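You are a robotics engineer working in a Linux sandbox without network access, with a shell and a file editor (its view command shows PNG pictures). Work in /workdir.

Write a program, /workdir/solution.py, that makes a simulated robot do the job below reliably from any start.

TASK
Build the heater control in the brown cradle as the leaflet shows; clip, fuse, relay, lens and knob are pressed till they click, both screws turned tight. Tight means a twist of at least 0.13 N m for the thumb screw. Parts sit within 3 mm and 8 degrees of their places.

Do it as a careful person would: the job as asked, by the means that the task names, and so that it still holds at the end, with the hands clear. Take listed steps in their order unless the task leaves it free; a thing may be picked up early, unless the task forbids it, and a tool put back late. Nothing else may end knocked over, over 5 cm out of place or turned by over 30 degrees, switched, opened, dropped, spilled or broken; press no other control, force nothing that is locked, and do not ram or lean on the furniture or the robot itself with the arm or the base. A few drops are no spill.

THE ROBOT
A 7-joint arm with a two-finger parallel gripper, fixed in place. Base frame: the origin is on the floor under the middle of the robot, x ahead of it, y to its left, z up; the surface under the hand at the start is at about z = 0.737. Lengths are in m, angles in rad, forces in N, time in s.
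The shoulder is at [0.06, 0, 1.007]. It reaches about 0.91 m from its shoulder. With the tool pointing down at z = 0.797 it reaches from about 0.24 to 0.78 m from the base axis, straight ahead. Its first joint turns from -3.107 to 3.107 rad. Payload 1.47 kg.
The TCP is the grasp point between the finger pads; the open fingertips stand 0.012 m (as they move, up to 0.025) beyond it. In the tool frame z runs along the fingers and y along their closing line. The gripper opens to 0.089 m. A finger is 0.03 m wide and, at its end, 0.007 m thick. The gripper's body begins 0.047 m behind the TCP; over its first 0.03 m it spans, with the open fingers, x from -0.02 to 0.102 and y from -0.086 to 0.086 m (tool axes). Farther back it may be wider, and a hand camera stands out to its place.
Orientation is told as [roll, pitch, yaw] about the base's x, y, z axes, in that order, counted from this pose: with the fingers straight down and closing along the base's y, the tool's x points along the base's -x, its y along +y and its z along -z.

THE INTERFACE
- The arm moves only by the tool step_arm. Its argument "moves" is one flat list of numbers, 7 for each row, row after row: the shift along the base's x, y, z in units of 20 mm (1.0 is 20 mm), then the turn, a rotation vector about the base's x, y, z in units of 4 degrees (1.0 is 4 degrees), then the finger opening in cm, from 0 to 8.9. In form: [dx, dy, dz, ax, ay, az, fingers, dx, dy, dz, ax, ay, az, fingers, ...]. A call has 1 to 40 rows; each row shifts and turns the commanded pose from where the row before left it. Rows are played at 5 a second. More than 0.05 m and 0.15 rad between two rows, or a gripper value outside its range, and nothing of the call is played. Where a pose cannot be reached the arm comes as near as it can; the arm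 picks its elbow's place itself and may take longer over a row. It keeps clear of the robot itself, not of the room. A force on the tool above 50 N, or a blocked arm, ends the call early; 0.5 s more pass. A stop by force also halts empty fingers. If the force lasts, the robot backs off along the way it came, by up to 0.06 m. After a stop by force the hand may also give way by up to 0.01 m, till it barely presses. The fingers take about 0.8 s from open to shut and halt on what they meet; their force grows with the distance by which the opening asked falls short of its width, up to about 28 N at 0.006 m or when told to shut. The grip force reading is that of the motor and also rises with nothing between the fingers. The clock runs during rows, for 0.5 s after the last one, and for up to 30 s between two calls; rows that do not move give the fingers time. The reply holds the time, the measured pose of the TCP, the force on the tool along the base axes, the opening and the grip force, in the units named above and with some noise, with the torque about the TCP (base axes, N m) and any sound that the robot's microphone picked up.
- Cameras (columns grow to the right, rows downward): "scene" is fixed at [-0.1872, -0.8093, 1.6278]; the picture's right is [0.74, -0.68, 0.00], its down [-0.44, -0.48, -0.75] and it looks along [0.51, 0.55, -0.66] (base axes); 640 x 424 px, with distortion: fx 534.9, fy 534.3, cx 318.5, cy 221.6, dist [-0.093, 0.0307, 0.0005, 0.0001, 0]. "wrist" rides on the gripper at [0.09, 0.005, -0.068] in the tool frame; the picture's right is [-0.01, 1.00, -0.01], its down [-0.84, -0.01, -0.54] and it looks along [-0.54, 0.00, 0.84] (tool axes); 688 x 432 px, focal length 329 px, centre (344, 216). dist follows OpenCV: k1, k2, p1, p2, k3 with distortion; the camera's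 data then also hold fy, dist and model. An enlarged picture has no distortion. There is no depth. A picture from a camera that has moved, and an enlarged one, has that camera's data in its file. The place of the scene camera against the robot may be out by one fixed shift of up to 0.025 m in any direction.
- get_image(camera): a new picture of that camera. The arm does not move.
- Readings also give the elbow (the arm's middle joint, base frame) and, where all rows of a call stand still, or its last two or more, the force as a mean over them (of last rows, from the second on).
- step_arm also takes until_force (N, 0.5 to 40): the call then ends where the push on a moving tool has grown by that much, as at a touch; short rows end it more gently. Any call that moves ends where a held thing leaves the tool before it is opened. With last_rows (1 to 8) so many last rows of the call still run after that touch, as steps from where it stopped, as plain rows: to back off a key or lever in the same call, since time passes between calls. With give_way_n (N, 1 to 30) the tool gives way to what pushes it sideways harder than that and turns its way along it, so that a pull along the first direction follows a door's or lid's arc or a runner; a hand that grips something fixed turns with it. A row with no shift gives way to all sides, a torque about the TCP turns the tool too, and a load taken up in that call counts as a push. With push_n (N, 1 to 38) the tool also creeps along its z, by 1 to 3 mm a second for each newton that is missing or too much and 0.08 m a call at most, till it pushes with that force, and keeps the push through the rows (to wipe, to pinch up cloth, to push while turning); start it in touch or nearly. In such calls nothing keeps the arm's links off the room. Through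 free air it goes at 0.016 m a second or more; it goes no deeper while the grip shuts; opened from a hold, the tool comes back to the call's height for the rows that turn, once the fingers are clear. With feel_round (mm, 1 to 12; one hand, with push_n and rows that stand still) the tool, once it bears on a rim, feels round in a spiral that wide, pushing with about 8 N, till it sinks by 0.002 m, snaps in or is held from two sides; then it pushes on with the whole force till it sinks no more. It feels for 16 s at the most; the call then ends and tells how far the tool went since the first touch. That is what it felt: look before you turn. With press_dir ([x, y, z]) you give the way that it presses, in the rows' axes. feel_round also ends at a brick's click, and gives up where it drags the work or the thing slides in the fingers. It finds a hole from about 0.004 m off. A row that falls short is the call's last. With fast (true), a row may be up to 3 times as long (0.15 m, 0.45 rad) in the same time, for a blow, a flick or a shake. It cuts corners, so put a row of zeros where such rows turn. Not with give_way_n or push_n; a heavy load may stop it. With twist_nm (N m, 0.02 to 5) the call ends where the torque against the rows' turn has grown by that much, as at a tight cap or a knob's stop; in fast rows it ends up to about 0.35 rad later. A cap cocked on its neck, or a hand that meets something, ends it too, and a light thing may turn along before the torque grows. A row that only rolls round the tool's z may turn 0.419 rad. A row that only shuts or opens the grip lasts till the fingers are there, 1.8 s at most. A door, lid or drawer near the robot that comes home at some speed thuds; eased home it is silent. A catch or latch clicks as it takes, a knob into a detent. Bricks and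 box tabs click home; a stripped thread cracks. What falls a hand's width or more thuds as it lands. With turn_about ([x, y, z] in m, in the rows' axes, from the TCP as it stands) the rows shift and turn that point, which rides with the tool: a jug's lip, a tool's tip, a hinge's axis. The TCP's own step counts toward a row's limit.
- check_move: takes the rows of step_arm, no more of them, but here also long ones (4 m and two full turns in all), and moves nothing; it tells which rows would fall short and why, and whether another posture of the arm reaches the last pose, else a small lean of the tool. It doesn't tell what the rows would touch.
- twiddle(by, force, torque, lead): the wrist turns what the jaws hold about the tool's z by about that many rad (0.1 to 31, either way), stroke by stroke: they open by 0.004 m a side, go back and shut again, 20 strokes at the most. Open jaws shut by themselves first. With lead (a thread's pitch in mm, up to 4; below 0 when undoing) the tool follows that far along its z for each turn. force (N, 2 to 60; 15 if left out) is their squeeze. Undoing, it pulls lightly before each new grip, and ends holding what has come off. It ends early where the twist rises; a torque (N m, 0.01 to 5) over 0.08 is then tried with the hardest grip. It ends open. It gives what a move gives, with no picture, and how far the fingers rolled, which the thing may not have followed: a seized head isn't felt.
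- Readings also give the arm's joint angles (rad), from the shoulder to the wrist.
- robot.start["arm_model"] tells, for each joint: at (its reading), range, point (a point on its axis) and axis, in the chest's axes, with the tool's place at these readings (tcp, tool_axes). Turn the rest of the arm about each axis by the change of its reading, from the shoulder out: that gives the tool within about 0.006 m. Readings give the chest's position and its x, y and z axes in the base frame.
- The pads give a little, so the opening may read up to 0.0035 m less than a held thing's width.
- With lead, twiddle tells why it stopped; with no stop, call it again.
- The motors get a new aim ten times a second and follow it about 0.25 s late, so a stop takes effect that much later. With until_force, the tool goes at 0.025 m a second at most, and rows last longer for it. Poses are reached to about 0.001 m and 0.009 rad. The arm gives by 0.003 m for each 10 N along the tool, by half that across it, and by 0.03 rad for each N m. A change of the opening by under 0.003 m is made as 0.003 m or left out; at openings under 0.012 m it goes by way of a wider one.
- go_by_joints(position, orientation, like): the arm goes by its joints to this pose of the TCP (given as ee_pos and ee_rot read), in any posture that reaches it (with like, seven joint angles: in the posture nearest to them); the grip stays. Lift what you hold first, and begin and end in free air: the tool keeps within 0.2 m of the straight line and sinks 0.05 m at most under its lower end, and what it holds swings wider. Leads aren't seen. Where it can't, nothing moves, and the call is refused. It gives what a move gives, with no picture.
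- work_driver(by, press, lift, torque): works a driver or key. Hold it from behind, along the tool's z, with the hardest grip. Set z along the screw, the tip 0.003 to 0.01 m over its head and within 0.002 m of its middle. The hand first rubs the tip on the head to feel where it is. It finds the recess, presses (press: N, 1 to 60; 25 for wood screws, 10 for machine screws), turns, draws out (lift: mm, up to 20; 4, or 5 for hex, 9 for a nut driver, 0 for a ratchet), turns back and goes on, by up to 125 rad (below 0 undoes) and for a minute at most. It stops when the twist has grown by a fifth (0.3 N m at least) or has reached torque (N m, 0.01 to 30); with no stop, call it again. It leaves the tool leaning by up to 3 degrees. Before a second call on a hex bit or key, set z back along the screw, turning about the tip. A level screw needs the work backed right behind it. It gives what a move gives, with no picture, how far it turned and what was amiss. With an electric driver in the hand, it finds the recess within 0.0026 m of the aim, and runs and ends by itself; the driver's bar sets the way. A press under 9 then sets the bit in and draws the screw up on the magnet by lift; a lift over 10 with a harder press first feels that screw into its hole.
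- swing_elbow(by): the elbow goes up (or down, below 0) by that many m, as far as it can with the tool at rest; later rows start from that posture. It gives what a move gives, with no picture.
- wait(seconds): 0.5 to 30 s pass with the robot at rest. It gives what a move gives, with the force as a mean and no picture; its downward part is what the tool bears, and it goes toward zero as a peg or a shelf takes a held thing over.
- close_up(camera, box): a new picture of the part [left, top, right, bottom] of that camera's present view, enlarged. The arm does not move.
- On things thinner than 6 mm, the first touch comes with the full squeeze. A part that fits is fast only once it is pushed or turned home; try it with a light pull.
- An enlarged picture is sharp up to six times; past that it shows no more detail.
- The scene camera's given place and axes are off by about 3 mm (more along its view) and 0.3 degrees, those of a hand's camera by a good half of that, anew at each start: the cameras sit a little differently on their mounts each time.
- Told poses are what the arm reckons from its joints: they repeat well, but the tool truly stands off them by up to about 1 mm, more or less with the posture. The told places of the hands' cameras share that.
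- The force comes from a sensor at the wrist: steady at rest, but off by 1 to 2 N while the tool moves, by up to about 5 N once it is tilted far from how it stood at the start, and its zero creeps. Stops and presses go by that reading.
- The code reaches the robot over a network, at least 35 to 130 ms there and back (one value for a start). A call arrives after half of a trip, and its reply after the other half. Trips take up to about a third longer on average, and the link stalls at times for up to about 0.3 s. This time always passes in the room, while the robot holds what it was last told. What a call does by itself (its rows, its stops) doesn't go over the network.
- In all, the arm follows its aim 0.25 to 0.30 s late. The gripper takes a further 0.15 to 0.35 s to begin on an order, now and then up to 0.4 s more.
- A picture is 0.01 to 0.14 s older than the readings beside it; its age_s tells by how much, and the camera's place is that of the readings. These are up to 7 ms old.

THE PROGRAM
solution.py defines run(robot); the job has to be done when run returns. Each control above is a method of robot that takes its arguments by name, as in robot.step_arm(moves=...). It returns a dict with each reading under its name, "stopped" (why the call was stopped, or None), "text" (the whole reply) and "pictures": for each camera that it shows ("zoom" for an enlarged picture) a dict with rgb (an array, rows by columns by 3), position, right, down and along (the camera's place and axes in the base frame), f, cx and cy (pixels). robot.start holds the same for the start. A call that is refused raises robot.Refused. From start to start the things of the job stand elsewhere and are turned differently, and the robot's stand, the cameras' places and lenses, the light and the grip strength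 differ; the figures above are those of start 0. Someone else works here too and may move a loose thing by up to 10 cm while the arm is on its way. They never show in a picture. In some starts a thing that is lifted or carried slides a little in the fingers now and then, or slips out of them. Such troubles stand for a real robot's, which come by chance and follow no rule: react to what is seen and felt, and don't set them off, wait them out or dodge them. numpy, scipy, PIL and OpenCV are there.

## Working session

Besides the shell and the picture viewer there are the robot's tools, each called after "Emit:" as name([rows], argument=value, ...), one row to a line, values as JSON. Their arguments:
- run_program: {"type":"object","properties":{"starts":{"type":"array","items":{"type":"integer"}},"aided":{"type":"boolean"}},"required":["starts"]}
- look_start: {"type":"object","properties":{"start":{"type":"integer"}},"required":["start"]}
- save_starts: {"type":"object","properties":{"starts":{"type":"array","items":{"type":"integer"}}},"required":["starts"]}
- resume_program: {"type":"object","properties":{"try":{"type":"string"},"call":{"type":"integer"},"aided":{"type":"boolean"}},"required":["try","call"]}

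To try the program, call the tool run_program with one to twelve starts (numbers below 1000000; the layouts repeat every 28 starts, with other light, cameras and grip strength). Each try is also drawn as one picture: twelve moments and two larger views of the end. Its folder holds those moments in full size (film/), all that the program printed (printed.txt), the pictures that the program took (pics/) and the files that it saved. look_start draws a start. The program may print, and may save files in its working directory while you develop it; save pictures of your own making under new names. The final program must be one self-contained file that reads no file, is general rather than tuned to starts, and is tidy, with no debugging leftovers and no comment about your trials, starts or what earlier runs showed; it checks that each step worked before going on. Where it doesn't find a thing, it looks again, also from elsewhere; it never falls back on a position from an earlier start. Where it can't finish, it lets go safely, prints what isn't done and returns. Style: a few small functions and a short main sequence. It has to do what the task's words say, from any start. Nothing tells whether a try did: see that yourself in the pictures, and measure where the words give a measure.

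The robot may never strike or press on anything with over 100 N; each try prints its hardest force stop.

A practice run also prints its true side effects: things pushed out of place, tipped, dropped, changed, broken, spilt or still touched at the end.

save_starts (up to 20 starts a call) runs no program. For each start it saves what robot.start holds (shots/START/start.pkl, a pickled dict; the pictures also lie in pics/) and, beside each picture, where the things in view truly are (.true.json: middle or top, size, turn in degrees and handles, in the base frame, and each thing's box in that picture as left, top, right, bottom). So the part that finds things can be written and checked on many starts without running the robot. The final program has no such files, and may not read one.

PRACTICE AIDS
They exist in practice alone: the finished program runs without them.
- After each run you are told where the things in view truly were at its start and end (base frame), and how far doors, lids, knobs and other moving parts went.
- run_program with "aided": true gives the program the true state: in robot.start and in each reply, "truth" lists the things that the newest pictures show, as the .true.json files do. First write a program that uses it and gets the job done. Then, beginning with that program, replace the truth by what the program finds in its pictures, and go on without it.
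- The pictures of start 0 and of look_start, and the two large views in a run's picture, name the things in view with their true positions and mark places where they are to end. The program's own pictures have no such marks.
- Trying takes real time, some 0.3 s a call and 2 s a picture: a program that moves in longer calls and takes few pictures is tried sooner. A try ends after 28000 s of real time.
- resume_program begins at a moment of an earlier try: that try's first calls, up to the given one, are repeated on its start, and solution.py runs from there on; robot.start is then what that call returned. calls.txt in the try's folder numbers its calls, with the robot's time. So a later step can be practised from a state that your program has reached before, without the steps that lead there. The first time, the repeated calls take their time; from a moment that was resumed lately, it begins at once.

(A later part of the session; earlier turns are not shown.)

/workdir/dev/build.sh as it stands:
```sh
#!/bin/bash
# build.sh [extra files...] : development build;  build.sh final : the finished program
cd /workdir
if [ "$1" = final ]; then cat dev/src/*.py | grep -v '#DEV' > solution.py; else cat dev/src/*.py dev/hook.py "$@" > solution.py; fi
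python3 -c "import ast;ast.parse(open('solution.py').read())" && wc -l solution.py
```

```bash
cd /workdir && cat dev/src/i_handle.py dev/src/j_main.py dev/hook.py dev/lib.py dev/test_plan.py
```

```text
# ---------------------------------------------------------------- handling parts

def settle(arm, goal, points):
    """Comes down to a pose till these points of the tool are nearer their places than the arm cares for."""
    aim = goal
    for _ in range(5):
        arm.follow([*between(arm.aim, shift(z=3) @ aim, 10), shift(z=1.5) @ aim, aim])
        miss = length((apply(goal, points) - apply(arm.pose, points))[:, :2]).max()
        log('  settle', miss)  #DEV
        if miss < 0.15 + length(np.ptp(points, axis=0)) / 1000:
            return
        aim = goal @ inverse(arm.pose) @ aim


def take(bench, thing, grip, first_view):
    """Looks at a part once more from over it, and picks it up."""
    arm, shape = bench.arm, thing.shape
    to_tool = inverse(levelled(thing.kind, thing.pose)) @ grip.start.pose @ inverse(grip.in_hand)
    tool = grip.start.pose @ inverse(grip.in_hand)
    above = shift(z=bench.relief().lift(bench.hand(0, grip.start.opening, 3), tool) + 4)
    arm.opening = grip.start.opening
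    travel(bench, shift(z=12) @ above @ tool)
    views = [bench.screened(view, thing) for view in (first_view, arm.view(thing.middle, shape.radius + 5))]
    tilt = 4 if thing.corners[:, 2].min() > bench.level + 3 else 0.3
    thing.pose = refine(views, shape, thing.pose, (2, 2, 1, tilt, tilt, 4))
    log(' take', thing.name, views[1].number, np.array([agreement([view], shape, thing.pose) for view in views]), 'foot', thing.corners[:, 2].min() - bench.level, thing.pose[2, :3])  #DEV
    if agreement(views[1:], shape, thing.pose) < 0.3:
        raise Trouble(f"the {thing.name} has moved")
    tool = levelled(thing.kind, thing.pose) @ to_tool
    if grip.start.opening < grip.width + 6:
        settle(arm, above @ tool, [24 * Z])
    else:
        arm.move(above @ tool, 8)
    arm.move(inverse(above) @ arm.aim, 4, until_force=4)
    if arm.pose[2, 3] > tool[2, 3] + 2:
        raise Trouble(f"the fingers met something by the {thing.name}")
    start = levelled(thing.kind, thing.pose) @ to_tool @ grip.in_hand
    error = inverse(arm.pose) @ thing.pose @ inverse(levelled(thing.kind, thing.pose)) @ start @ inverse(grip.in_hand)
    arm.set_fingers(grip.width - 8)
    log(' shut', arm.width, grip.width, error[:3, 3], rotation_vector(error), arm.force)  #DEV
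    if abs(arm.width + 1 - grip.width) > 3:
        arm.set_fingers(grip.start.opening)
        raise Trouble(f"the jaws missed the {thing.name}")
    bench.held, bench.grip = thing, grip
    bench.in_hand = shift(*error[:3, 3] * (1, 0, 1)) @ turn(rotation_vector(error) * Y) @ grip.in_hand
    carefully(arm.rise(above[2, 3] + 6, 6))


def carefully(stopped):
    if stopped:
        raise Trouble(f"the arm stopped: {stopped}")


def check_hold(bench):
    """Measures how the held part sits between the fingers."""
    arm, thing = bench.arm, bench.held
    thing.pose = before = arm.pose @ bench.in_hand
    views = [arm.view(thing.middle, thing.shape.radius + 6)]
    thing.pose = refine(views, thing.shape, before, (1, 0.5, 0.15, 0.5, 2, 0.5), axes=arm.pose)
    quality = agreement(views, thing.shape, thing.pose)
    log(' hold', thing.name, views[0].number, quality, arm.pose[:3, :3].T @ (thing.middle - apply(before, thing.shape.middle)), rotation_vector(inverse(arm.pose) @ thing.pose @ inverse(bench.in_hand)), arm.width)  #DEV
    if quality < 0.3:
        raise Trouble(f"the {thing.name} has slipped")
    bench.in_hand = inverse(arm.pose) @ thing.pose


def true_goal(bench, goal, hosts):
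    """A pose on other things, corrected by where the camera sees them from here."""
    view, change, depth = bench.arm.view(goal[:3, 3], 35 + bench.held.shape.radius), np.eye(4), 1.0
    for host in (bench.named(name)[0] for name in hosts):
        views = [bench.screened(view, host)]
        seen = refine(views, host.shape, change @ host.pose, (1, 1, depth, 0.1, 0.1, 1), (1.5, 1, 0.7, 0.5, 0.3))
        log(' host', host.name, view.number, agreement(views, host.shape, seen), bench.frame[:3, :3].T @ (seen @ inverse(host.pose) @ goal - goal)[:3, 3], rotation_vector(inverse(host.pose) @ seen))  #DEV
        if agreement(views, host.shape, seen) > 0.3:
            change, depth = seen @ inverse(host.pose), 0.02
    return change @ goal


def bring(bench, goal, hosts=()):
    """Carries the held part to just over a pose and lowers it till it touches; returns the pose as measured."""
    arm, thing = bench.arm, bench.held
    above = shift(z=bench.relief().lift(thing.shape.hull(2), goal) + 3)
    if thing.name == "cover" and hosts:
        travel(bench, shift(*(25 * Z - 70 * bench.frame[:3, 1])) @ above @ goal @ inverse(bench.in_hand))
        thing.pose = arm.pose @ bench.in_hand
        goal, hosts = true_goal(bench, goal, hosts), None
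    travel(bench, shift(z=7) @ above @ goal @ inverse(bench.in_hand))
    check_hold(bench)
    if hosts:
        goal = true_goal(bench, goal, hosts)
    if hosts == ():
        arm.move(above @ goal @ inverse(bench.in_hand), 5)
    else:
        settle(arm, above @ goal @ inverse(bench.in_hand), apply(bench.in_hand, thing.shape.solids[0].corners))
    stopped = arm.rise(-above[2, 3] - 3, 2, until_force=3)
    log(' down', bool(stopped), misfit(bench, goal), arm.force)  #DEV
    return goal


def misfit(bench, goal):
    """How far the held part is from a pose, along the cradle's axes."""
    return bench.frame[:3, :3].T @ (bench.arm.pose @ bench.in_hand - goal)[:3, 3]


def let_go(bench, pose):
    arm, thing = bench.arm, bench.held
    arm.set_fingers(bench.grip.goal.opening)
    thing.pose, bench.held = pose, None
    arm.rise(bench.relief().lift(bench.load(), arm.aim) + 14, 6)


def carry_aside(bench, thing, grip, view):
    take(bench, thing, grip, view)
    in_rack = apply(grip.goal.pose, thing.shape.corners)[:, 2].min() > bench.level + 3
    goal = bring(bench, grip.goal.pose, ("rack",) if in_rack else ())
    if in_rack:
        feel_in(bench, goal, 2)
    let_go(bench, grip.goal.pose)


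def feel_in(bench, goal, proud):
    """Searches for the opening if the part has stopped more than `proud` over its place."""
    arm = bench.arm
    if misfit(bench, goal)[2] > proud:
        arm.follow([arm.aim] * 3, push_n=10, feel_round=3, press_dir=[0, 0, -1])
        log(' felt', misfit(bench, goal), arm.force)  #DEV
    if misfit(bench, goal)[2] > proud:
        raise Trouble(f"the {bench.held.name} does not go in")


def press_home(bench, goal):
    arm = bench.arm
    for force in (8, 16, 24, 32, 38):
        if arm.clicked:
            return
        arm.follow([arm.aim] * 4, push_n=force, press_dir=[0, 0, -1])
        log(' press', force, arm.clicked, misfit(bench, goal), arm.force)  #DEV
    if not arm.clicked:
        raise Trouble(f"the {bench.held.name} does not click")


def check_seat(bench, thing, goal):
    view = bench.screened(bench.arm.view(thing.middle, thing.shape.radius + 5), thing)
    seen = refine([view], thing.shape, goal, (1, 1, 1, 2, 2, 3))
    log(' seat', thing.name, view.number, agreement([view], thing.shape, seen), bench.frame[:3, :3].T @ apply(seen - goal, thing.shape.middle), rotation_vector(inverse(goal) @ seen))  #DEV


def install(bench, thing, grip, view, seat):
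    arm = bench.arm
    take(bench, thing, grip, view)
    arm.clicked = False
    goal = bring(bench, grip.goal.pose, seat.hosts)
    DEV['goal'] = goal; save(bench, f'touch {thing.name}')  #DEV
    if thing.name == "screw":
        for _ in range(4):
            reply = arm.call("twiddle", by=20, lead=1.0, torque=0.17, force=15)
            if "tight" in reply["text"] or reply["stopped"]: break
        arm.aim = arm.pose
    elif thing.kind.clicks:
        press_home(bench, goal)
    else:
        feel_in(bench, goal, 1.2)
    let_go(bench, grip.goal.pose)
    check_seat(bench, thing, goal)
    thing.fixed = True


def drag_nearer(bench, thing):
    raise Trouble("too far")


# ---------------------------------------------------------------- the job

def locate(bench, name):
    """A loose part of this kind, looked for again if none is known."""
    survey(bench, lambda: bench.loose(name), [bench.last_seen[name]] if name in bench.last_seen else [])
    if not bench.loose(name):
        raise Trouble(f"no {name} is to be seen")
    return min(bench.loose(name), key=lambda thing: length(thing.middle - bench.arm.aim[:3, 3]) - 500 * upright(thing))


def make_room(bench, thing):
    """Deals with a part that cannot be gripped where it lies."""
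    if thing.shape.radius > 50 and length((thing.middle - bench.arm.shoulder)[:2]) > 680:
        return drag_nearer(bench, thing)
    raise Trouble(f"the {thing.name} cannot be gripped")


def put_aside(bench, thing, view, next_grip=lambda pose: True):
    grip = grip_for_another(bench, thing, next_grip)
    show('aside', thing, grip)  #DEV
    if grip:
        carry_aside(bench, thing, grip, view)
    else:
        make_room(bench, thing)


def advance(bench, seat):
    """Takes a part one move nearer to its seat; tells whether it is there."""
    strays = [thing for thing in bench.loose() if thing.shape.radius < 50 and thing.name != seat.name
              and np.all(np.abs(apply(inverse(bench.frame), thing.middle)[:2]) < bench.things[0].shape.high[:2])]
    thing = strays[0] if strays else locate(bench, seat.name)
    view = examine(bench, thing)
    if strays or thing.kind.marks and not thing.read and not read_marks(bench, thing):
        put_aside(bench, thing, view)
        return False

    def next_grip(pose):
        if not upright(thing):
            return grip_to_stand(bench, thing, pose)
        goals = alike_poses(thing.kind, bench.seat_pose(seat))
        return plan_grip(bench, thing, goals, 32 if thing.shape.radius > 50 else 12, pose)

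    grip = next_grip(thing.pose)
    show('grip', thing, grip)  #DEV
    if grip is None:
        put_aside(bench, thing, view, next_grip)
    elif upright(thing):
        install(bench, thing, grip, view, seat)
    else:
        carry_aside(bench, thing, grip, view)
    return thing.fixed


def fit_part(bench, seat):
    for _ in range(8):
        try:
            if advance(bench, seat):
                return
        except Trouble as trouble:
            log('TROUBLE', trouble)  #DEV
            if bench.held:
                raise
        save(bench, f'during {seat.name}')  #DEV
    raise Trouble(f"the {seat.name} could not be fitted")


def run(robot):
    bench = meet_bench(Arm(robot))
    survey(bench, lambda: len(bench.things) == len(STEPS) + 3)
    for seat in STEPS:
        fit_part(bench, seat)


# ---- development hook
import pickle, time, os, sys, traceback
np.set_printoptions(precision=2, suppress=True, linewidth=220)
DEV = dict(calls=0, t=0.0, views={}, cpu=time.process_time(), real=time.time())
def log(*a):
    with open('log.txt', 'a') as f:
        print(f"[{DEV['calls']} t{DEV['t']:.0f} c{time.process_time()-DEV['cpu']:.0f} r{time.time()-DEV['real']:.0f}]",
              *[round(float(x), 2) if isinstance(x, (float, np.floating)) else x for x in a], file=f)
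_call = Arm.call
def _devcall(self, name, **k):
    r = _call(self, name, **k)
    DEV['calls'] += 1; DEV['t'] = r.get('time', DEV['t'])
    if 'truth' in r: DEV['truth'] = r['truth']
    with open('text.txt', 'a') as f:
        print(f"=== {DEV['calls']} {name}", {a: b for a, b in k.items() if a != 'moves'}, len(k.get('moves', ())) // 7, '\n', r['text'], file=f)
    return r
Arm.call = _devcall
_view = Arm.view
def _devview(self, *a, **k):
    v = _view(self, *a, **k); v.number = DEV['calls']
    with open('views.pkl', 'ab') as f: pickle.dump((DEV['calls'], v.focal, v.centre, v.pose, self.pose, self.width), f)
    return v
Arm.view = _devview
def save(bench, tag=''):
    a = bench.arm
    st = dict(call=DEV['calls'], tag=tag, frame=bench.frame, scale=bench.scale, aim=a.aim, opening=a.opening, correction=a.correction,
              shoulder=a.shoulder, lens=(a.lens.focal, a.lens.centre, a.lens.size, a.lens.pose), width=a.width, pose=a.pose, joints=a.joints,
              things=[dict({k: v for k, v in t.__dict__.items() if k != 'shape'}, size=t.shape.high[0], held=t is bench.held) for t in bench.things], in_hand=bench.in_hand, goal=DEV.get('goal'), last_seen=bench.last_seen,
              grip=bench.grip and dict(bench.grip.__dict__, start=bench.grip.start.__dict__, goal=bench.grip.goal.__dict__))
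    with open('states.pkl', 'ab') as f: pickle.dump(st, f)
    log('SAVE', tag)
def load_all(path):
    out = []
    with open(path, 'rb') as f:
        while f.peek(1): out.append(pickle.load(f))
    return out
def restore(st, robot=None):
    a = Arm.__new__(Arm); a.robot, a.clicked = robot, False
    a.aim, a.opening, a.correction, a.shoulder, a.width, a.pose, a.joints = (st[k] for k in ('aim', 'opening', 'correction', 'shoulder', 'width', 'pose', 'joints'))
    f, c, size, p = st['lens']
    a.lens = View(dict(rgb=np.zeros((size[1], size[0], 3), np.uint8), f=f, cx=c[0] + .5, cy=c[1] + .5), p)
    if robot: a.note(robot.start)
    b = Bench(a, st['frame'], st['scale']); b.in_hand = st['in_hand']
    DEV['goal'] = st.get('goal'); b.last_seen = st.get('last_seen', {})
    if st.get('grip'): g = st['grip']; b.grip = Grip(**dict(g, start=Station(**g['start']), goal=Station(**g['goal'])))
    for d in st['things'][1:]:
        d = dict(d); size, held = d.pop('size'), d.pop('held')
        t = Thing(shape=Shape(LEAFLET, size / 200) if d['name'] == 'leaflet' else b.shapes[d['name']], **{k: v for k, v in d.items() if k in Thing.__dataclass_fields__})
        b.things.append(t)
        if held: b.held = t
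    return b
def show(tag, thing, g):
    if g is None: return log(tag, thing.name, 'NONE')
    d = lambda s: f"f/l {np.array(facing_and_lean(s.pose @ inverse(g.in_hand))).round()} lift {s.lift:.1f} gap {s.opening - g.width:.0f} tw {s.twist:.0f}"
    log(tag, thing.name, f'merit {g.merit:.2f} w {g.width:.1f} mid', apply(g.in_hand, thing.shape.middle).round(1), '|', d(g.start), '|', d(g.goal))
RESUME = None
def begin(robot):
    if robot.start['time'] > 1:
        run_dir, call = RESUME
        bench = restore([s for s in load_all(f'/workdir/runs/{run_dir}/states.pkl') if s['call'] == call][-1], robot)
        DEV['calls'] = call; save(bench, 'resumed')
        return bench
    bench = meet_bench(Arm(robot)); save(bench, 'met')
    survey(bench, lambda: len(bench.things) == len(STEPS) + 3)
    log('FOUND', len(bench.things) - 3, 'of', len(STEPS), [t.name for t in bench.loose() if not upright(t)])
    return bench
LAST = 99
def run(robot):
    try:
        bench = begin(robot)
        for seat in STEPS[sum(t.fixed for t in bench.things) - 3:LAST]:
            save(bench, f'before {seat.name}')
            fit_part(bench, seat)
        save(bench, 'end'); print('ALL DONE')
    except Exception:
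        log(traceback.format_exc()); print(traceback.format_exc()[-300:])
import glob, sys, pickle, time
sys.path.insert(0,'/workdir/dev')
SRC=''.join(open(f).read() for f in sorted(glob.glob('/workdir/dev/src/*.py')))
open('/workdir/dev/_sol.py','w').write(SRC+open('/workdir/dev/hook.py').read()+'''
def log(*a):
    if DEV.get('verbose'): print(*[round(float(x), 2) if isinstance(x, (float, np.floating)) else x for x in a])
def save(*a): pass
''')
from _sol import *
import _sol
from mont import mont
np.set_printoptions(precision=2, suppress=True, linewidth=200)
def campose(pic):
    T=np.eye(4); R=np.c_[pic['right'],pic['down'],pic['along']]; u,_,v=np.linalg.svd(R); T[:3,:3]=u@v; T[:3,3]=np.array(pic['position'])*1000; return T
def draw(view, items, gain=1., crop=None, size=None):
    im=np.clip(view.rgb[:,:,::-1]*gain,0,255).astype(np.uint8).copy(); allp=[]
    cs=[view.contour(s,T)[1] for s,T in items]
    o=np.zeros(2); k=1
    if crop and len(cs) and len(cs[0]):
        lo,hi=cs[0].min(0),cs[0].max(0); h=(hi-lo).max()/2*crop; o=(lo+hi)/2-h; k=size/(2*h)
        im=cv2.warpAffine(im,np.array([[k,0,-k*o[0]],[0,k,-k*o[1]]]),(size,size),flags=cv2.INTER_CUBIC)
    for px,col in zip(cs,itertools.cycle([(255,0,255),(0,255,255),(255,255,0),(0,0,255)])):
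        for p in (px-o)*k: cv2.circle(im,tuple(np.int32(np.round(p*16))),12,col,-1,cv2.LINE_AA,4)
    return im

class Run:
    def __init__(s,name):
        s.dir=sorted(glob.glob(f'/workdir/runs/{name}'))[-1]
        s.views={v[0]:v for v in load_all(s.dir+'/views.pkl')}
        try: s.states=load_all(s.dir+'/states.pkl')
        except FileNotFoundError: s.states=[]
        files=[f for f in sorted(glob.glob(s.dir+'/pics/*.png'),key=lambda f:int(f.split('/')[-1].split('_')[0])) if '/000_' not in f]
        s.files=dict(zip(sorted(s.views),files[-len(s.views):] if len(files)>=len(s.views) else files))
    def view(s,n):
        _,f,c,cp,tp,w=s.views[n]
        v=View(dict(rgb=cv2.imread(s.files[n])[:,:,::-1].copy(),f=f,cx=c[0]+.5,cy=c[1]+.5),cp,[(finger_screen(round(2*w)/2),tp)]); v.tool=tp; v.number=n
        return v
    def bench(s,call=1e9):
        return restore([st for st in s.states if st['call']<=call][-1])
import sys; sys.path.insert(0,'/workdir/dev')
from lib import *
DEV['verbose']=1
r=Run('014_start12'); b=r.bench()
b.things.append(Thing('rack',b.shapes['rack'],b.frame@shift(270,-80),True))
b.arm.aim=shift(450,200,900)@hand_turn(120)
for seat in STEPS:
    sh=b.shapes[seat.name]; k=KINDS[seat.name]
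    t=Thing(seat.name,sh,b.frame@shift(-230,-90)@turn(33*Z)@sh.lying(tipped(k.ups[0],Z))); b.things.append(t); t0=time.time()
    if not upright(t):
        g=grip_to_stand(b,t,t.pose)
        if not g: g=grip_for_another(b,t,lambda p:grip_to_stand(b,t,p)); show('   aside',t,g); t.pose=g.goal.pose; g=grip_to_stand(b,t,t.pose)
        show('   stand',t,g); t.pose=g.goal.pose
    g=plan_grip(b,t,alike_poses(k,b.seat_pose(seat)),12); show(f'{time.time()-t0:.1f}',t,g); t.pose=b.seat_pose(seat); t.fixed=True
```

View /workdir/pics/leaflet.png

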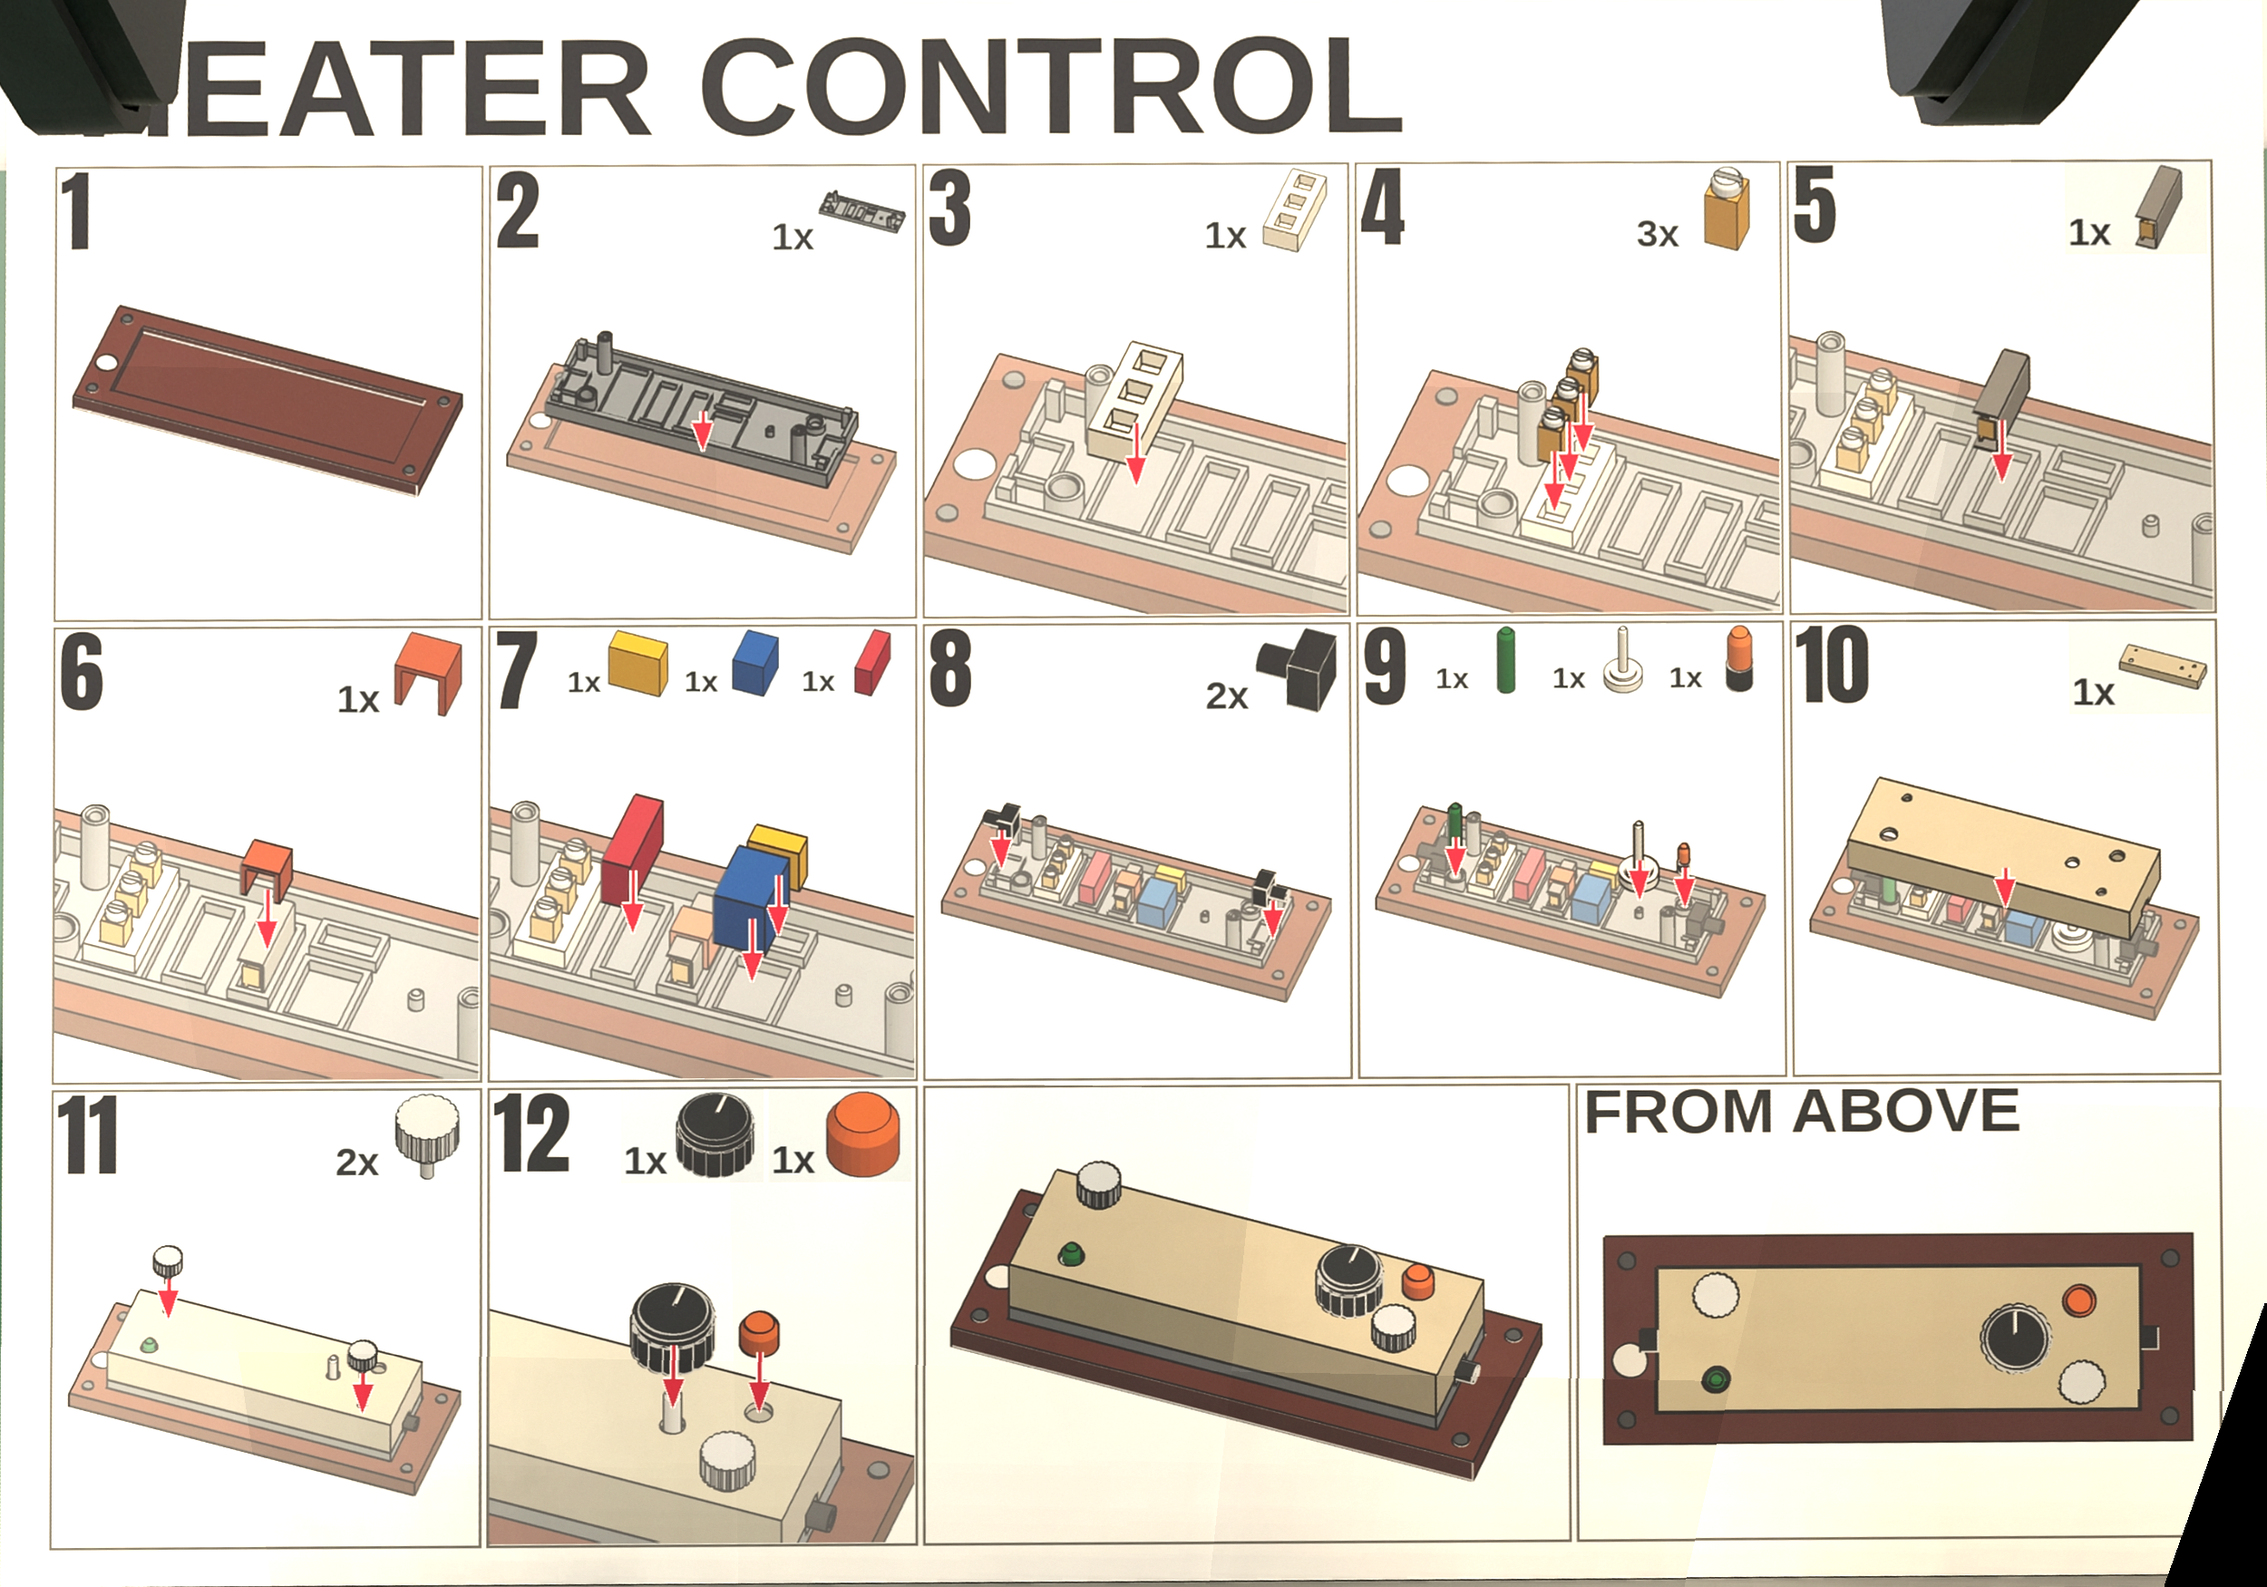

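```bash
cd /workdir && echo "LAST=6" > dev/x.py && dev/build.sh dev/x.py
```

```text
1732 solution.py
```

Emit:
run_program(starts=[0])

```text
start 0: the program ran to its end; ended at 230 s after 131 calls; force stops 0; side effects: hc block is still touched; hc term1 is still touched; picture: runs/015_start0/film.png
truly, at the start (base frame, m): grey chassis middle [0.594, 0.215, 0.755], turned 2.0 degrees; ceramic terminal block middle [0.528, 0.296, 0.743], turned 50.0 degrees; brass terminal middle [0.305, -0.435, 0.748], turned -151.0 degrees; brass terminal middle [0.354, 0.001, 0.748], turned 111.0 degrees; brass terminal middle [0.509, -0.196, 0.741], turned 174.0 degrees; bimetal cut-out middle [0.416, 0.068, 0.746], turned -142.0 degrees; yellow capacitor middle [0.404, 0.164, 0.746], turned -98.0 degrees; cord grommet middle [0.426, 0.311, 0.746], turned -35.0 degrees; cord grommet middle [0.643, 0.006, 0.746], turned 21.0 degrees; neon lamp middle [0.259, -0.347, 0.75], turned -47.0 degrees; white cam spindle middle [0.367, 0.075, 0.763], turned -58.0 degrees; green reset plunger middle [0.395, -0.341, 0.766], turned -94.0 degrees; cream cover middle [0.6, -0.2, 0.751], turned 90.0 degrees; copper saddle clip middle [0.331, -0.146, 0.743], turned 158.0 degrees; red fuse carrier middle [0.31, 0.038, 0.742], turned -134.0 degrees; blue relay middle [0.581, 0.011, 0.746], turned -11.0 degrees
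truly, at the end (base frame, m): grey chassis middle [0.467, -0.097, 0.761], turned -94.0 degrees; ceramic terminal block middle [0.47, -0.044, 0.754], turned 86.0 degrees; brass terminal middle [0.305, -0.435, 0.748], turned -151.0 degrees; brass terminal middle [0.484, -0.044, 0.764], turned 86.0 degrees; bimetal cut-out middle [0.416, 0.068, 0.746], turned -142.0 degrees; neon lamp middle [0.259, -0.347, 0.75], turned -47.0 degrees; green reset plunger middle [0.395, -0.341, 0.766], turned -94.0 degrees; cream cover middle [0.6, -0.2, 0.751], turned 90.0 degrees; copper saddle clip middle [0.331, -0.146, 0.743], turned 158.0 degrees; blue relay middle [0.581, 0.011, 0.746], turned -11.0 degrees; thumb screw middle [0.555, -0.366, 0.746], turned 88.0 degrees; thumb screw middle [0.525, -0.271, 0.746], turned -82.0 degrees; heater control leaflet middle [0.785, -0.126, 0.876], turned -89.0 degrees

    ~~~~~~~^^^^^^^^^^^^^^^^^^^^^^^^^^^^^^^^
  File "solution.py", line 1573, in install
    feel_in(bench, goal, 1.2)
    ~~~~~~~^^^^^^^^^^^^^^^^^^
  File "solution.py", line 1539, in feel_in
    raise Trouble(f"the {bench.held.name} does not go in")
<run_path>.Trouble: the terminal does not go in
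```

```bash
cd /workdir && cut -c1-220 runs/015_start0/log.txt | head -120; tail -40 runs/015_start0/text.txt | cut -c1-400
```

```text
[22 t32 c1 r15] cal [ 0.77 -1.39 -3.79  0.11 -0.04  0.01  1.35 -0.79  1.16 -4.54  0.12 -0.13  0.  ] [0.79 0.75 0.79 0.79 0.89 0.8  0.75 0.64 0.68]
[25 t41 c1 r18] SAVE met
[28 t45 c2 r21] identify 28 12547 chassis [0. 0. 1.] 0 [0.81 0.68 0.96 1.  ] chassis [ 0. -0.  1.] 0 [0.65 0.38 0.95 0.99]
[28 t45 c3 r22] identify 28 1172 block [0. 0. 1.] 0 [0.88 0.75 0.96 1.  ] block [ 0. -0. -1.] 13 [0.81 0.9  0.96 1.  ]
[28 t45 c5 r24] identify 28 1019 knob [-0. -0.  1.] -0 [0.51 0.63 0.95 0.64] knob [0. 0. 1.] -0 [0.5  0.63 0.94 0.63]
[28 t45 c6 r25] identify 28 605 capacitor [ 0. -0.  1.] -0 [0.91 0.92 0.93 1.  ] capacitor [ 0. -0.  1.] -0 [0.91 0.92 0.93 1.  ]
[29 t45 c7 r27] identify 29 808 cut-out [-0. -0.  1.] -0 [0.36 0.75 0.93 0.55]
[30 t45 c8 r29] identify 30 529 grommet [-0. -0.  1.] -0 [0.82 0.9  0.91 0.99] grommet [-0.  1. -0.] 8 [0.6  0.51 0.86 0.98]
[33 t55 c9 r32] identify 33 486 grommet [ 0. -0.  1.] -0 [0.88 0.85 0.92 1.  ] grommet [0. 1. 0.] 8 [0.83 0.79 0.92 0.99]
[36 t60 c10 r35] identify 36 16402 cover [-0. -0.  1.] 0 [0.84 0.92 0.98 1.  ] cover [0. 0. 1.] 0 [0.79 0.85 0.98 0.98]
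[36 t60 c11 r36] identify 36 446 screw [ 1.  0. -0.] 9 [0.9  0.92 0.93 0.98] screw [1. 0. 0.] 9 [0.58 0.49 0.8  0.84]
[36 t60 c11 r37] identify 36 208 terminal [1. 0. 0.] 4 [0.82 0.8  0.84 0.97] terminal [1. 0. 0.] 4 [0.81 0.78 0.84 0.97]
[37 t60 c12 r39] identify 37 888 fuse [ 1. -0.  0.] 5 [0.82 0.95 0.96 0.96] fuse [ 1.  0. -0.] 5 [0.82 0.95 0.96 0.96]
[37 t60 c13 r39] identify 37 152 terminal [0. 0. 1.] -0 [0.88 0.83 0.97 0.96] terminal [0. 0. 1.] -0 [0.86 0.84 0.97 0.95]
[38 t60 c14 r41] identify 38 857 spindle [0. 0. 1.] 0 [0.89 0.85 0.96 0.99] spindle [ 1.  0. -0.] 14 [0.49 0.42 0.86 0.92]
[38 t60 c15 r42] identify 38 378 terminal [ 1. -0.  0.] 4 [0.22 0.37 0.65 0.45]
[39 t60 c16 r44] identify 39 483 screw [ 1.  0. -0.] 9 [0.77 0.83 0.97 0.98]
[40 t60 c17 r45] identify 40 361 terminal [ 1. -0.  0.] 4 [0.26 0.37 0.68 0.48]
[43 t71 c18 r48] identify 43 18047 rack [-0.  0.  1.] -0 [0.83 0.84 0.95 0.99] rack [ 0. -0.  1.] -0 [0.71 0.56 0.95 0.98]
[44 t71 c19 r50] identify 44 380 clip [0. 1. 0.] 6 [0.9  0.93 0.87 1.  ] clip [-0.  1.  0.] 6 [0.67 0.72 0.87 0.88]
[45 t71 c20 r52] identify 45 218 lens [0. 0. 1.] 0 [0.68 0.83 0.92 0.83] lens [ 0.  0. -1.] 13 [0.63 0.63 0.92 0.85]
[46 t71 c20 r53] identify 46 115 terminal [-0.  0.  1.] -0 [0.86 0.85 0.9  0.98] terminal [-0. -0.  1.] -0 [0.86 0.84 0.9  0.97]
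[47 t71 c21 r54] identify 47 98 plunger [-0.  0.  1.] 8 [0.77 0.83 0.54 1.  ]
[47 t71 c22 r55] identify 47 26
[56 t88 c24 r63] identify 56 969 relay [1. 0. 0.] 9 [0.84 0.9  0.99 0.97] relay [ 1.  0. -0.] 9 [0.84 0.9  0.99 0.97]
[65 t101 c25 r70] identify 65 363 cut-out [-0.  0.  1.] -0 [0.87 0.86 0.94 0.99] cut-out [ 0. -0.  1.] -0 [0.87 0.86 0.94 0.99]
[72 t110 c26 r76] identify 72 163 lamp [0. 0. 1.] -0 [0.8  0.81 0.9  0.99]
[72 t110 c26 r76] FOUND 20 of 20 ['screw', 'terminal', 'fuse', 'screw', 'clip', 'relay']
[72 t110 c26 r76] SAVE before chassis
[74 t117 c27 r79] identify 74 12660 chassis [-0.  0.  1.] -0 [0.88 0.82 0.98 0.99] chassis [ 0. -0.  1.] -0 [0.71 0.43 0.98 0.99]
[74 t117 c27 r79] grip chassis merit 0.80 w 58.7 mid [ 0.  0. 10.] | f/l [-178.    0.] lift 0.8 gap 8 tw 20 | f/l [86.  0.] lift 6.0 gap 8 tw 80
[76 t123 c27 r82]  take chassis 76 [0.8  0.89] foot -0.28 [ 0. -0.  1.]
[79 t128 c27 r84]  shut 58.9 58.67 [ 0.75 -1.17 -0.55] [-0.16 -0.06  0.36] [ 0.1 -0.6  0. ]
[82 t133 c27 r87]  hold chassis 82 0.83 [-0.54  0.   -0.21] [-0.12 -0.08  0.09] 58.9
[83 t133 c28 r88]  host cradle 83 0.9 [-0.13 -0.01 -0.  ] [-0.   -0.04 -0.01]
[84 t135 c28 r89]   settle 1.47
[85 t136 c28 r89]   settle 0.98
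[86 t137 c28 r90]   settle 0.43
[87 t138 c28 r90]   settle 0.69
[88 t140 c28 r91]   settle 0.68
[89 t142 c28 r92]  down True [-0.08  0.01  0.46] [-0.2 -0.4  0.6]
[89 t142 c28 r92] SAVE touch chassis
[92 t145 c28 r94]  seat chassis 92 0.85 [ 0.48 -0.28  0.42] [0.07 0.02 0.02]
[92 t145 c28 r94] SAVE before block
[94 t149 c29 r97] identify 94 944 block [-0. -0.  1.] -0 [0.92 0.85 0.98 1.  ] block [-0.  0. -1.] 13 [0.81 0.92 0.98 1.  ]
[94 t149 c29 r97] grip block merit 0.10 w 42.5 mid [ 6.  -0.  27.5] | f/l [-130.   -0.] lift 0.7 gap 8 tw -18 | f/l [-94.  -0.] lift 9.1 gap 8 tw -93
[96 t154 c29 r99]  take block 96 [0.86 0.87] foot 0.2 [-0. -0.  1.]
[99 t158 c29 r101]  shut 42.2 42.49 [ 0.88 -0.33 -0.33] [-0.35 -0.35 -0.01] [ 0.1 -0.5  0.1]
[102 t162 c29 r105]  hold block 102 0.78 [-0.76  0.12  0.06] [-0.28 -0.2  -0.09] 42.2
[103 t162 c29 r105]  host chassis 103 0.89 [ 1.24 -0.19  0.1 ] [-0.01  0.17  0.  ]
[104 t164 c29 r106]   settle 0.94
[105 t165 c29 r107]   settle 0.31
[106 t166 c29 r108]   settle 0.64
[107 t168 c29 r109]   settle 0.85
[108 t169 c29 r110]   settle 0.54
[109 t170 c29 r110]  down True [ 0.17 -0.23  4.04] [ 0.2 -0.5 -0.2]
[109 t170 c29 r110] SAVE touch block
[110 t187 c29 r130]  felt [-0.03  1.11 -0.16] [-8.  -0.4  9.9]
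[113 t191 c30 r133]  seat block 113 0.8 [-0.01  0.94 -0.26] [ 0.19 -0.66  1.26]
[113 t191 c30 r133] SAVE before terminal
[115 t193 c30 r135] identify 115 126 terminal [0. 0. 1.] -0 [0.89 0.81 0.97 0.99] terminal [0. 0. 1.] -0 [0.89 0.82 0.98 0.98]
[115 t193 c30 r135] grip terminal merit -0.02 w 8.1 mid [ 5.7  0.  27. ] | f/l [-69.  10.] lift 0.9 gap 8 tw -133 | f/l [-94.  10.] lift 7.2 gap 8 tw -112
[117 t197 c30 r137]  take terminal 117 [0.82 0.83] foot 1.04 [ 0. -0.  1.]
[120 t201 c30 r139]  shut 8.0 8.09 [ 2.69 -1.84 -2.36] [ 0.28 -0.52 -0.83] [-0.2 -0.5  0.1]
[123 t205 c30 r142]  hold terminal 123 0.74 [-0.39  0.35 -0.  ] [ 0.22 -0.06 -0.  ] 8.0
[124 t205 c31 r143]  host chassis 124 0.86 [ 0.98  0.78 -0.14] [-0.06  0.05  0.09]
[124 t205 c31 r143]  host block 124 0.81 [ 0.86  0.89 -0.14] [-0.06  0.04  1.02]
[125 t206 c31 r144]   settle 3.2
[126 t208 c31 r145]   settle 0.43
[127 t209 c31 r146]   settle 0.23
[128 t210 c31 r147]   settle 0.55
[129 t211 c31 r147]   settle 0.54
[130 t213 c31 r149]  down True [-0.82  0.36  3.66] [-0.1 -0.3  0.4]
[130 t213 c31 r149] SAVE touch terminal
[131 t230 c31 r168]  felt [-2.08 -0.08  2.01] [-4.6 -6.6  8.8]
[131 t230 c31 r168] TROUBLE the terminal does not go in
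[131 t230 c31 r168] Traceback (most recent call last):
  File "solution.py", line 1728, in run
    fit_part(bench, seat)
    ~~~~~~~~^^^^^^^^^^^^^
  File "solution.py", line 1639, in fit_part
    if advance(bench, seat):
       ~~~~~~~^^^^^^^^^^^^^
  File "solution.py", line 1630, in advance
    install(bench, thing, grip, view, seat)
    ~~~~~~~^^^^^^^^^^^^^^^^^^^^^^^^^^^^^^^^
  File "solution.py", line 1573, in install
    feel_in(bench, goal, 1.2)
    ~~~~~~~^^^^^^^^^^^^^^^^^^
  File "solution.py", line 1539, in feel_in
    raise Trouble(f"the {bench.held.name} does not go in")
<run_path>.Trouble: the terminal does not go in

ee_pos: [0.4835, -0.0579, 0.7962]
ee_rot: [0.004, 0.181, -1.613]
ft_force: [-0.1, -0.6, 0.0]
wrist_torque: [0.09, -0.03, -0.01]
grip_width: 0.008
finger_force: 28.1
joint angles: [1.548, -1.011, -1.705, 2.297, -1.033, 1.012, -1.031]
elbow: [0.1061, -0.2531, 1.1568]
joints allow a turn about the tool's z of: [4.887, -2.094]
chest position: [0.0001, -0.0001, 1.0069]
chest axes: [[1.0, 0.0, 0.0], [0.0, 1.0, 0.0], [0.0, 0.0, 1.0]]
=== 130 step_arm {'until_force': 3} 8 
 time: 213.2
ee_pos: [0.484, -0.0576, 0.7867]
ee_rot: [0.004, 0.183, -1.613]
ft_force: [-0.1, -0.3, 0.4]
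wrist_torque: [0.05, -0.02, -0.01]
grip_width: 0.008
finger_force: 27.9
joint angles: [1.566, -1.016, -1.737, 2.297, -1.052, 0.995, -1.026]
elbow: [0.1099, -0.2541, 1.1541]
joints allow a turn about the tool's z of: [4.887, -2.094]
chest position: [0.0001, -0.0001, 1.0069]
chest axes: [[1.0, 0.0, 0.0], [0.0, 1.0, 0.0], [0.0, 0.0, 1.0]]
stopped in row 7: the force on the tool changed by as much as was asked; the commanded pose now lies on the row's line, as far along as the tool got
=== 131 step_arm {'push_n': 10, 'feel_round': 3, 'press_dir': [0, 0, -1]} 3 
 time: 230.4
ee_pos: [0.4829, -0.0569, 0.7848]
ee_rot: [0.017, 0.202, -1.633]
ft_force: [-4.6, -6.6, 8.8]
mean force: [-0.22, 0.26, 8.06]
wrist_torque: [-0.05, 0.09, 0.04]
grip_width: 0.008
finger_force: 28.1
joint angles: [1.548, -1.012, -1.745, 2.313, -1.052, 0.956, -1.016]
elbow: [0.106, -0.2539, 1.1539]
joints allow a turn about the tool's z of: [4.887, -2.094]
the tool went since the first touch: [-0.0008, 0.001, -0.0016]
chest position: [-0.0001, -0.0002, 1.0069]
chest axes: [[1.0, 0.0, 0.0002], [0.0, 1.0, 0.0001], [-0.0002, -0.0001, 1.0]]
```

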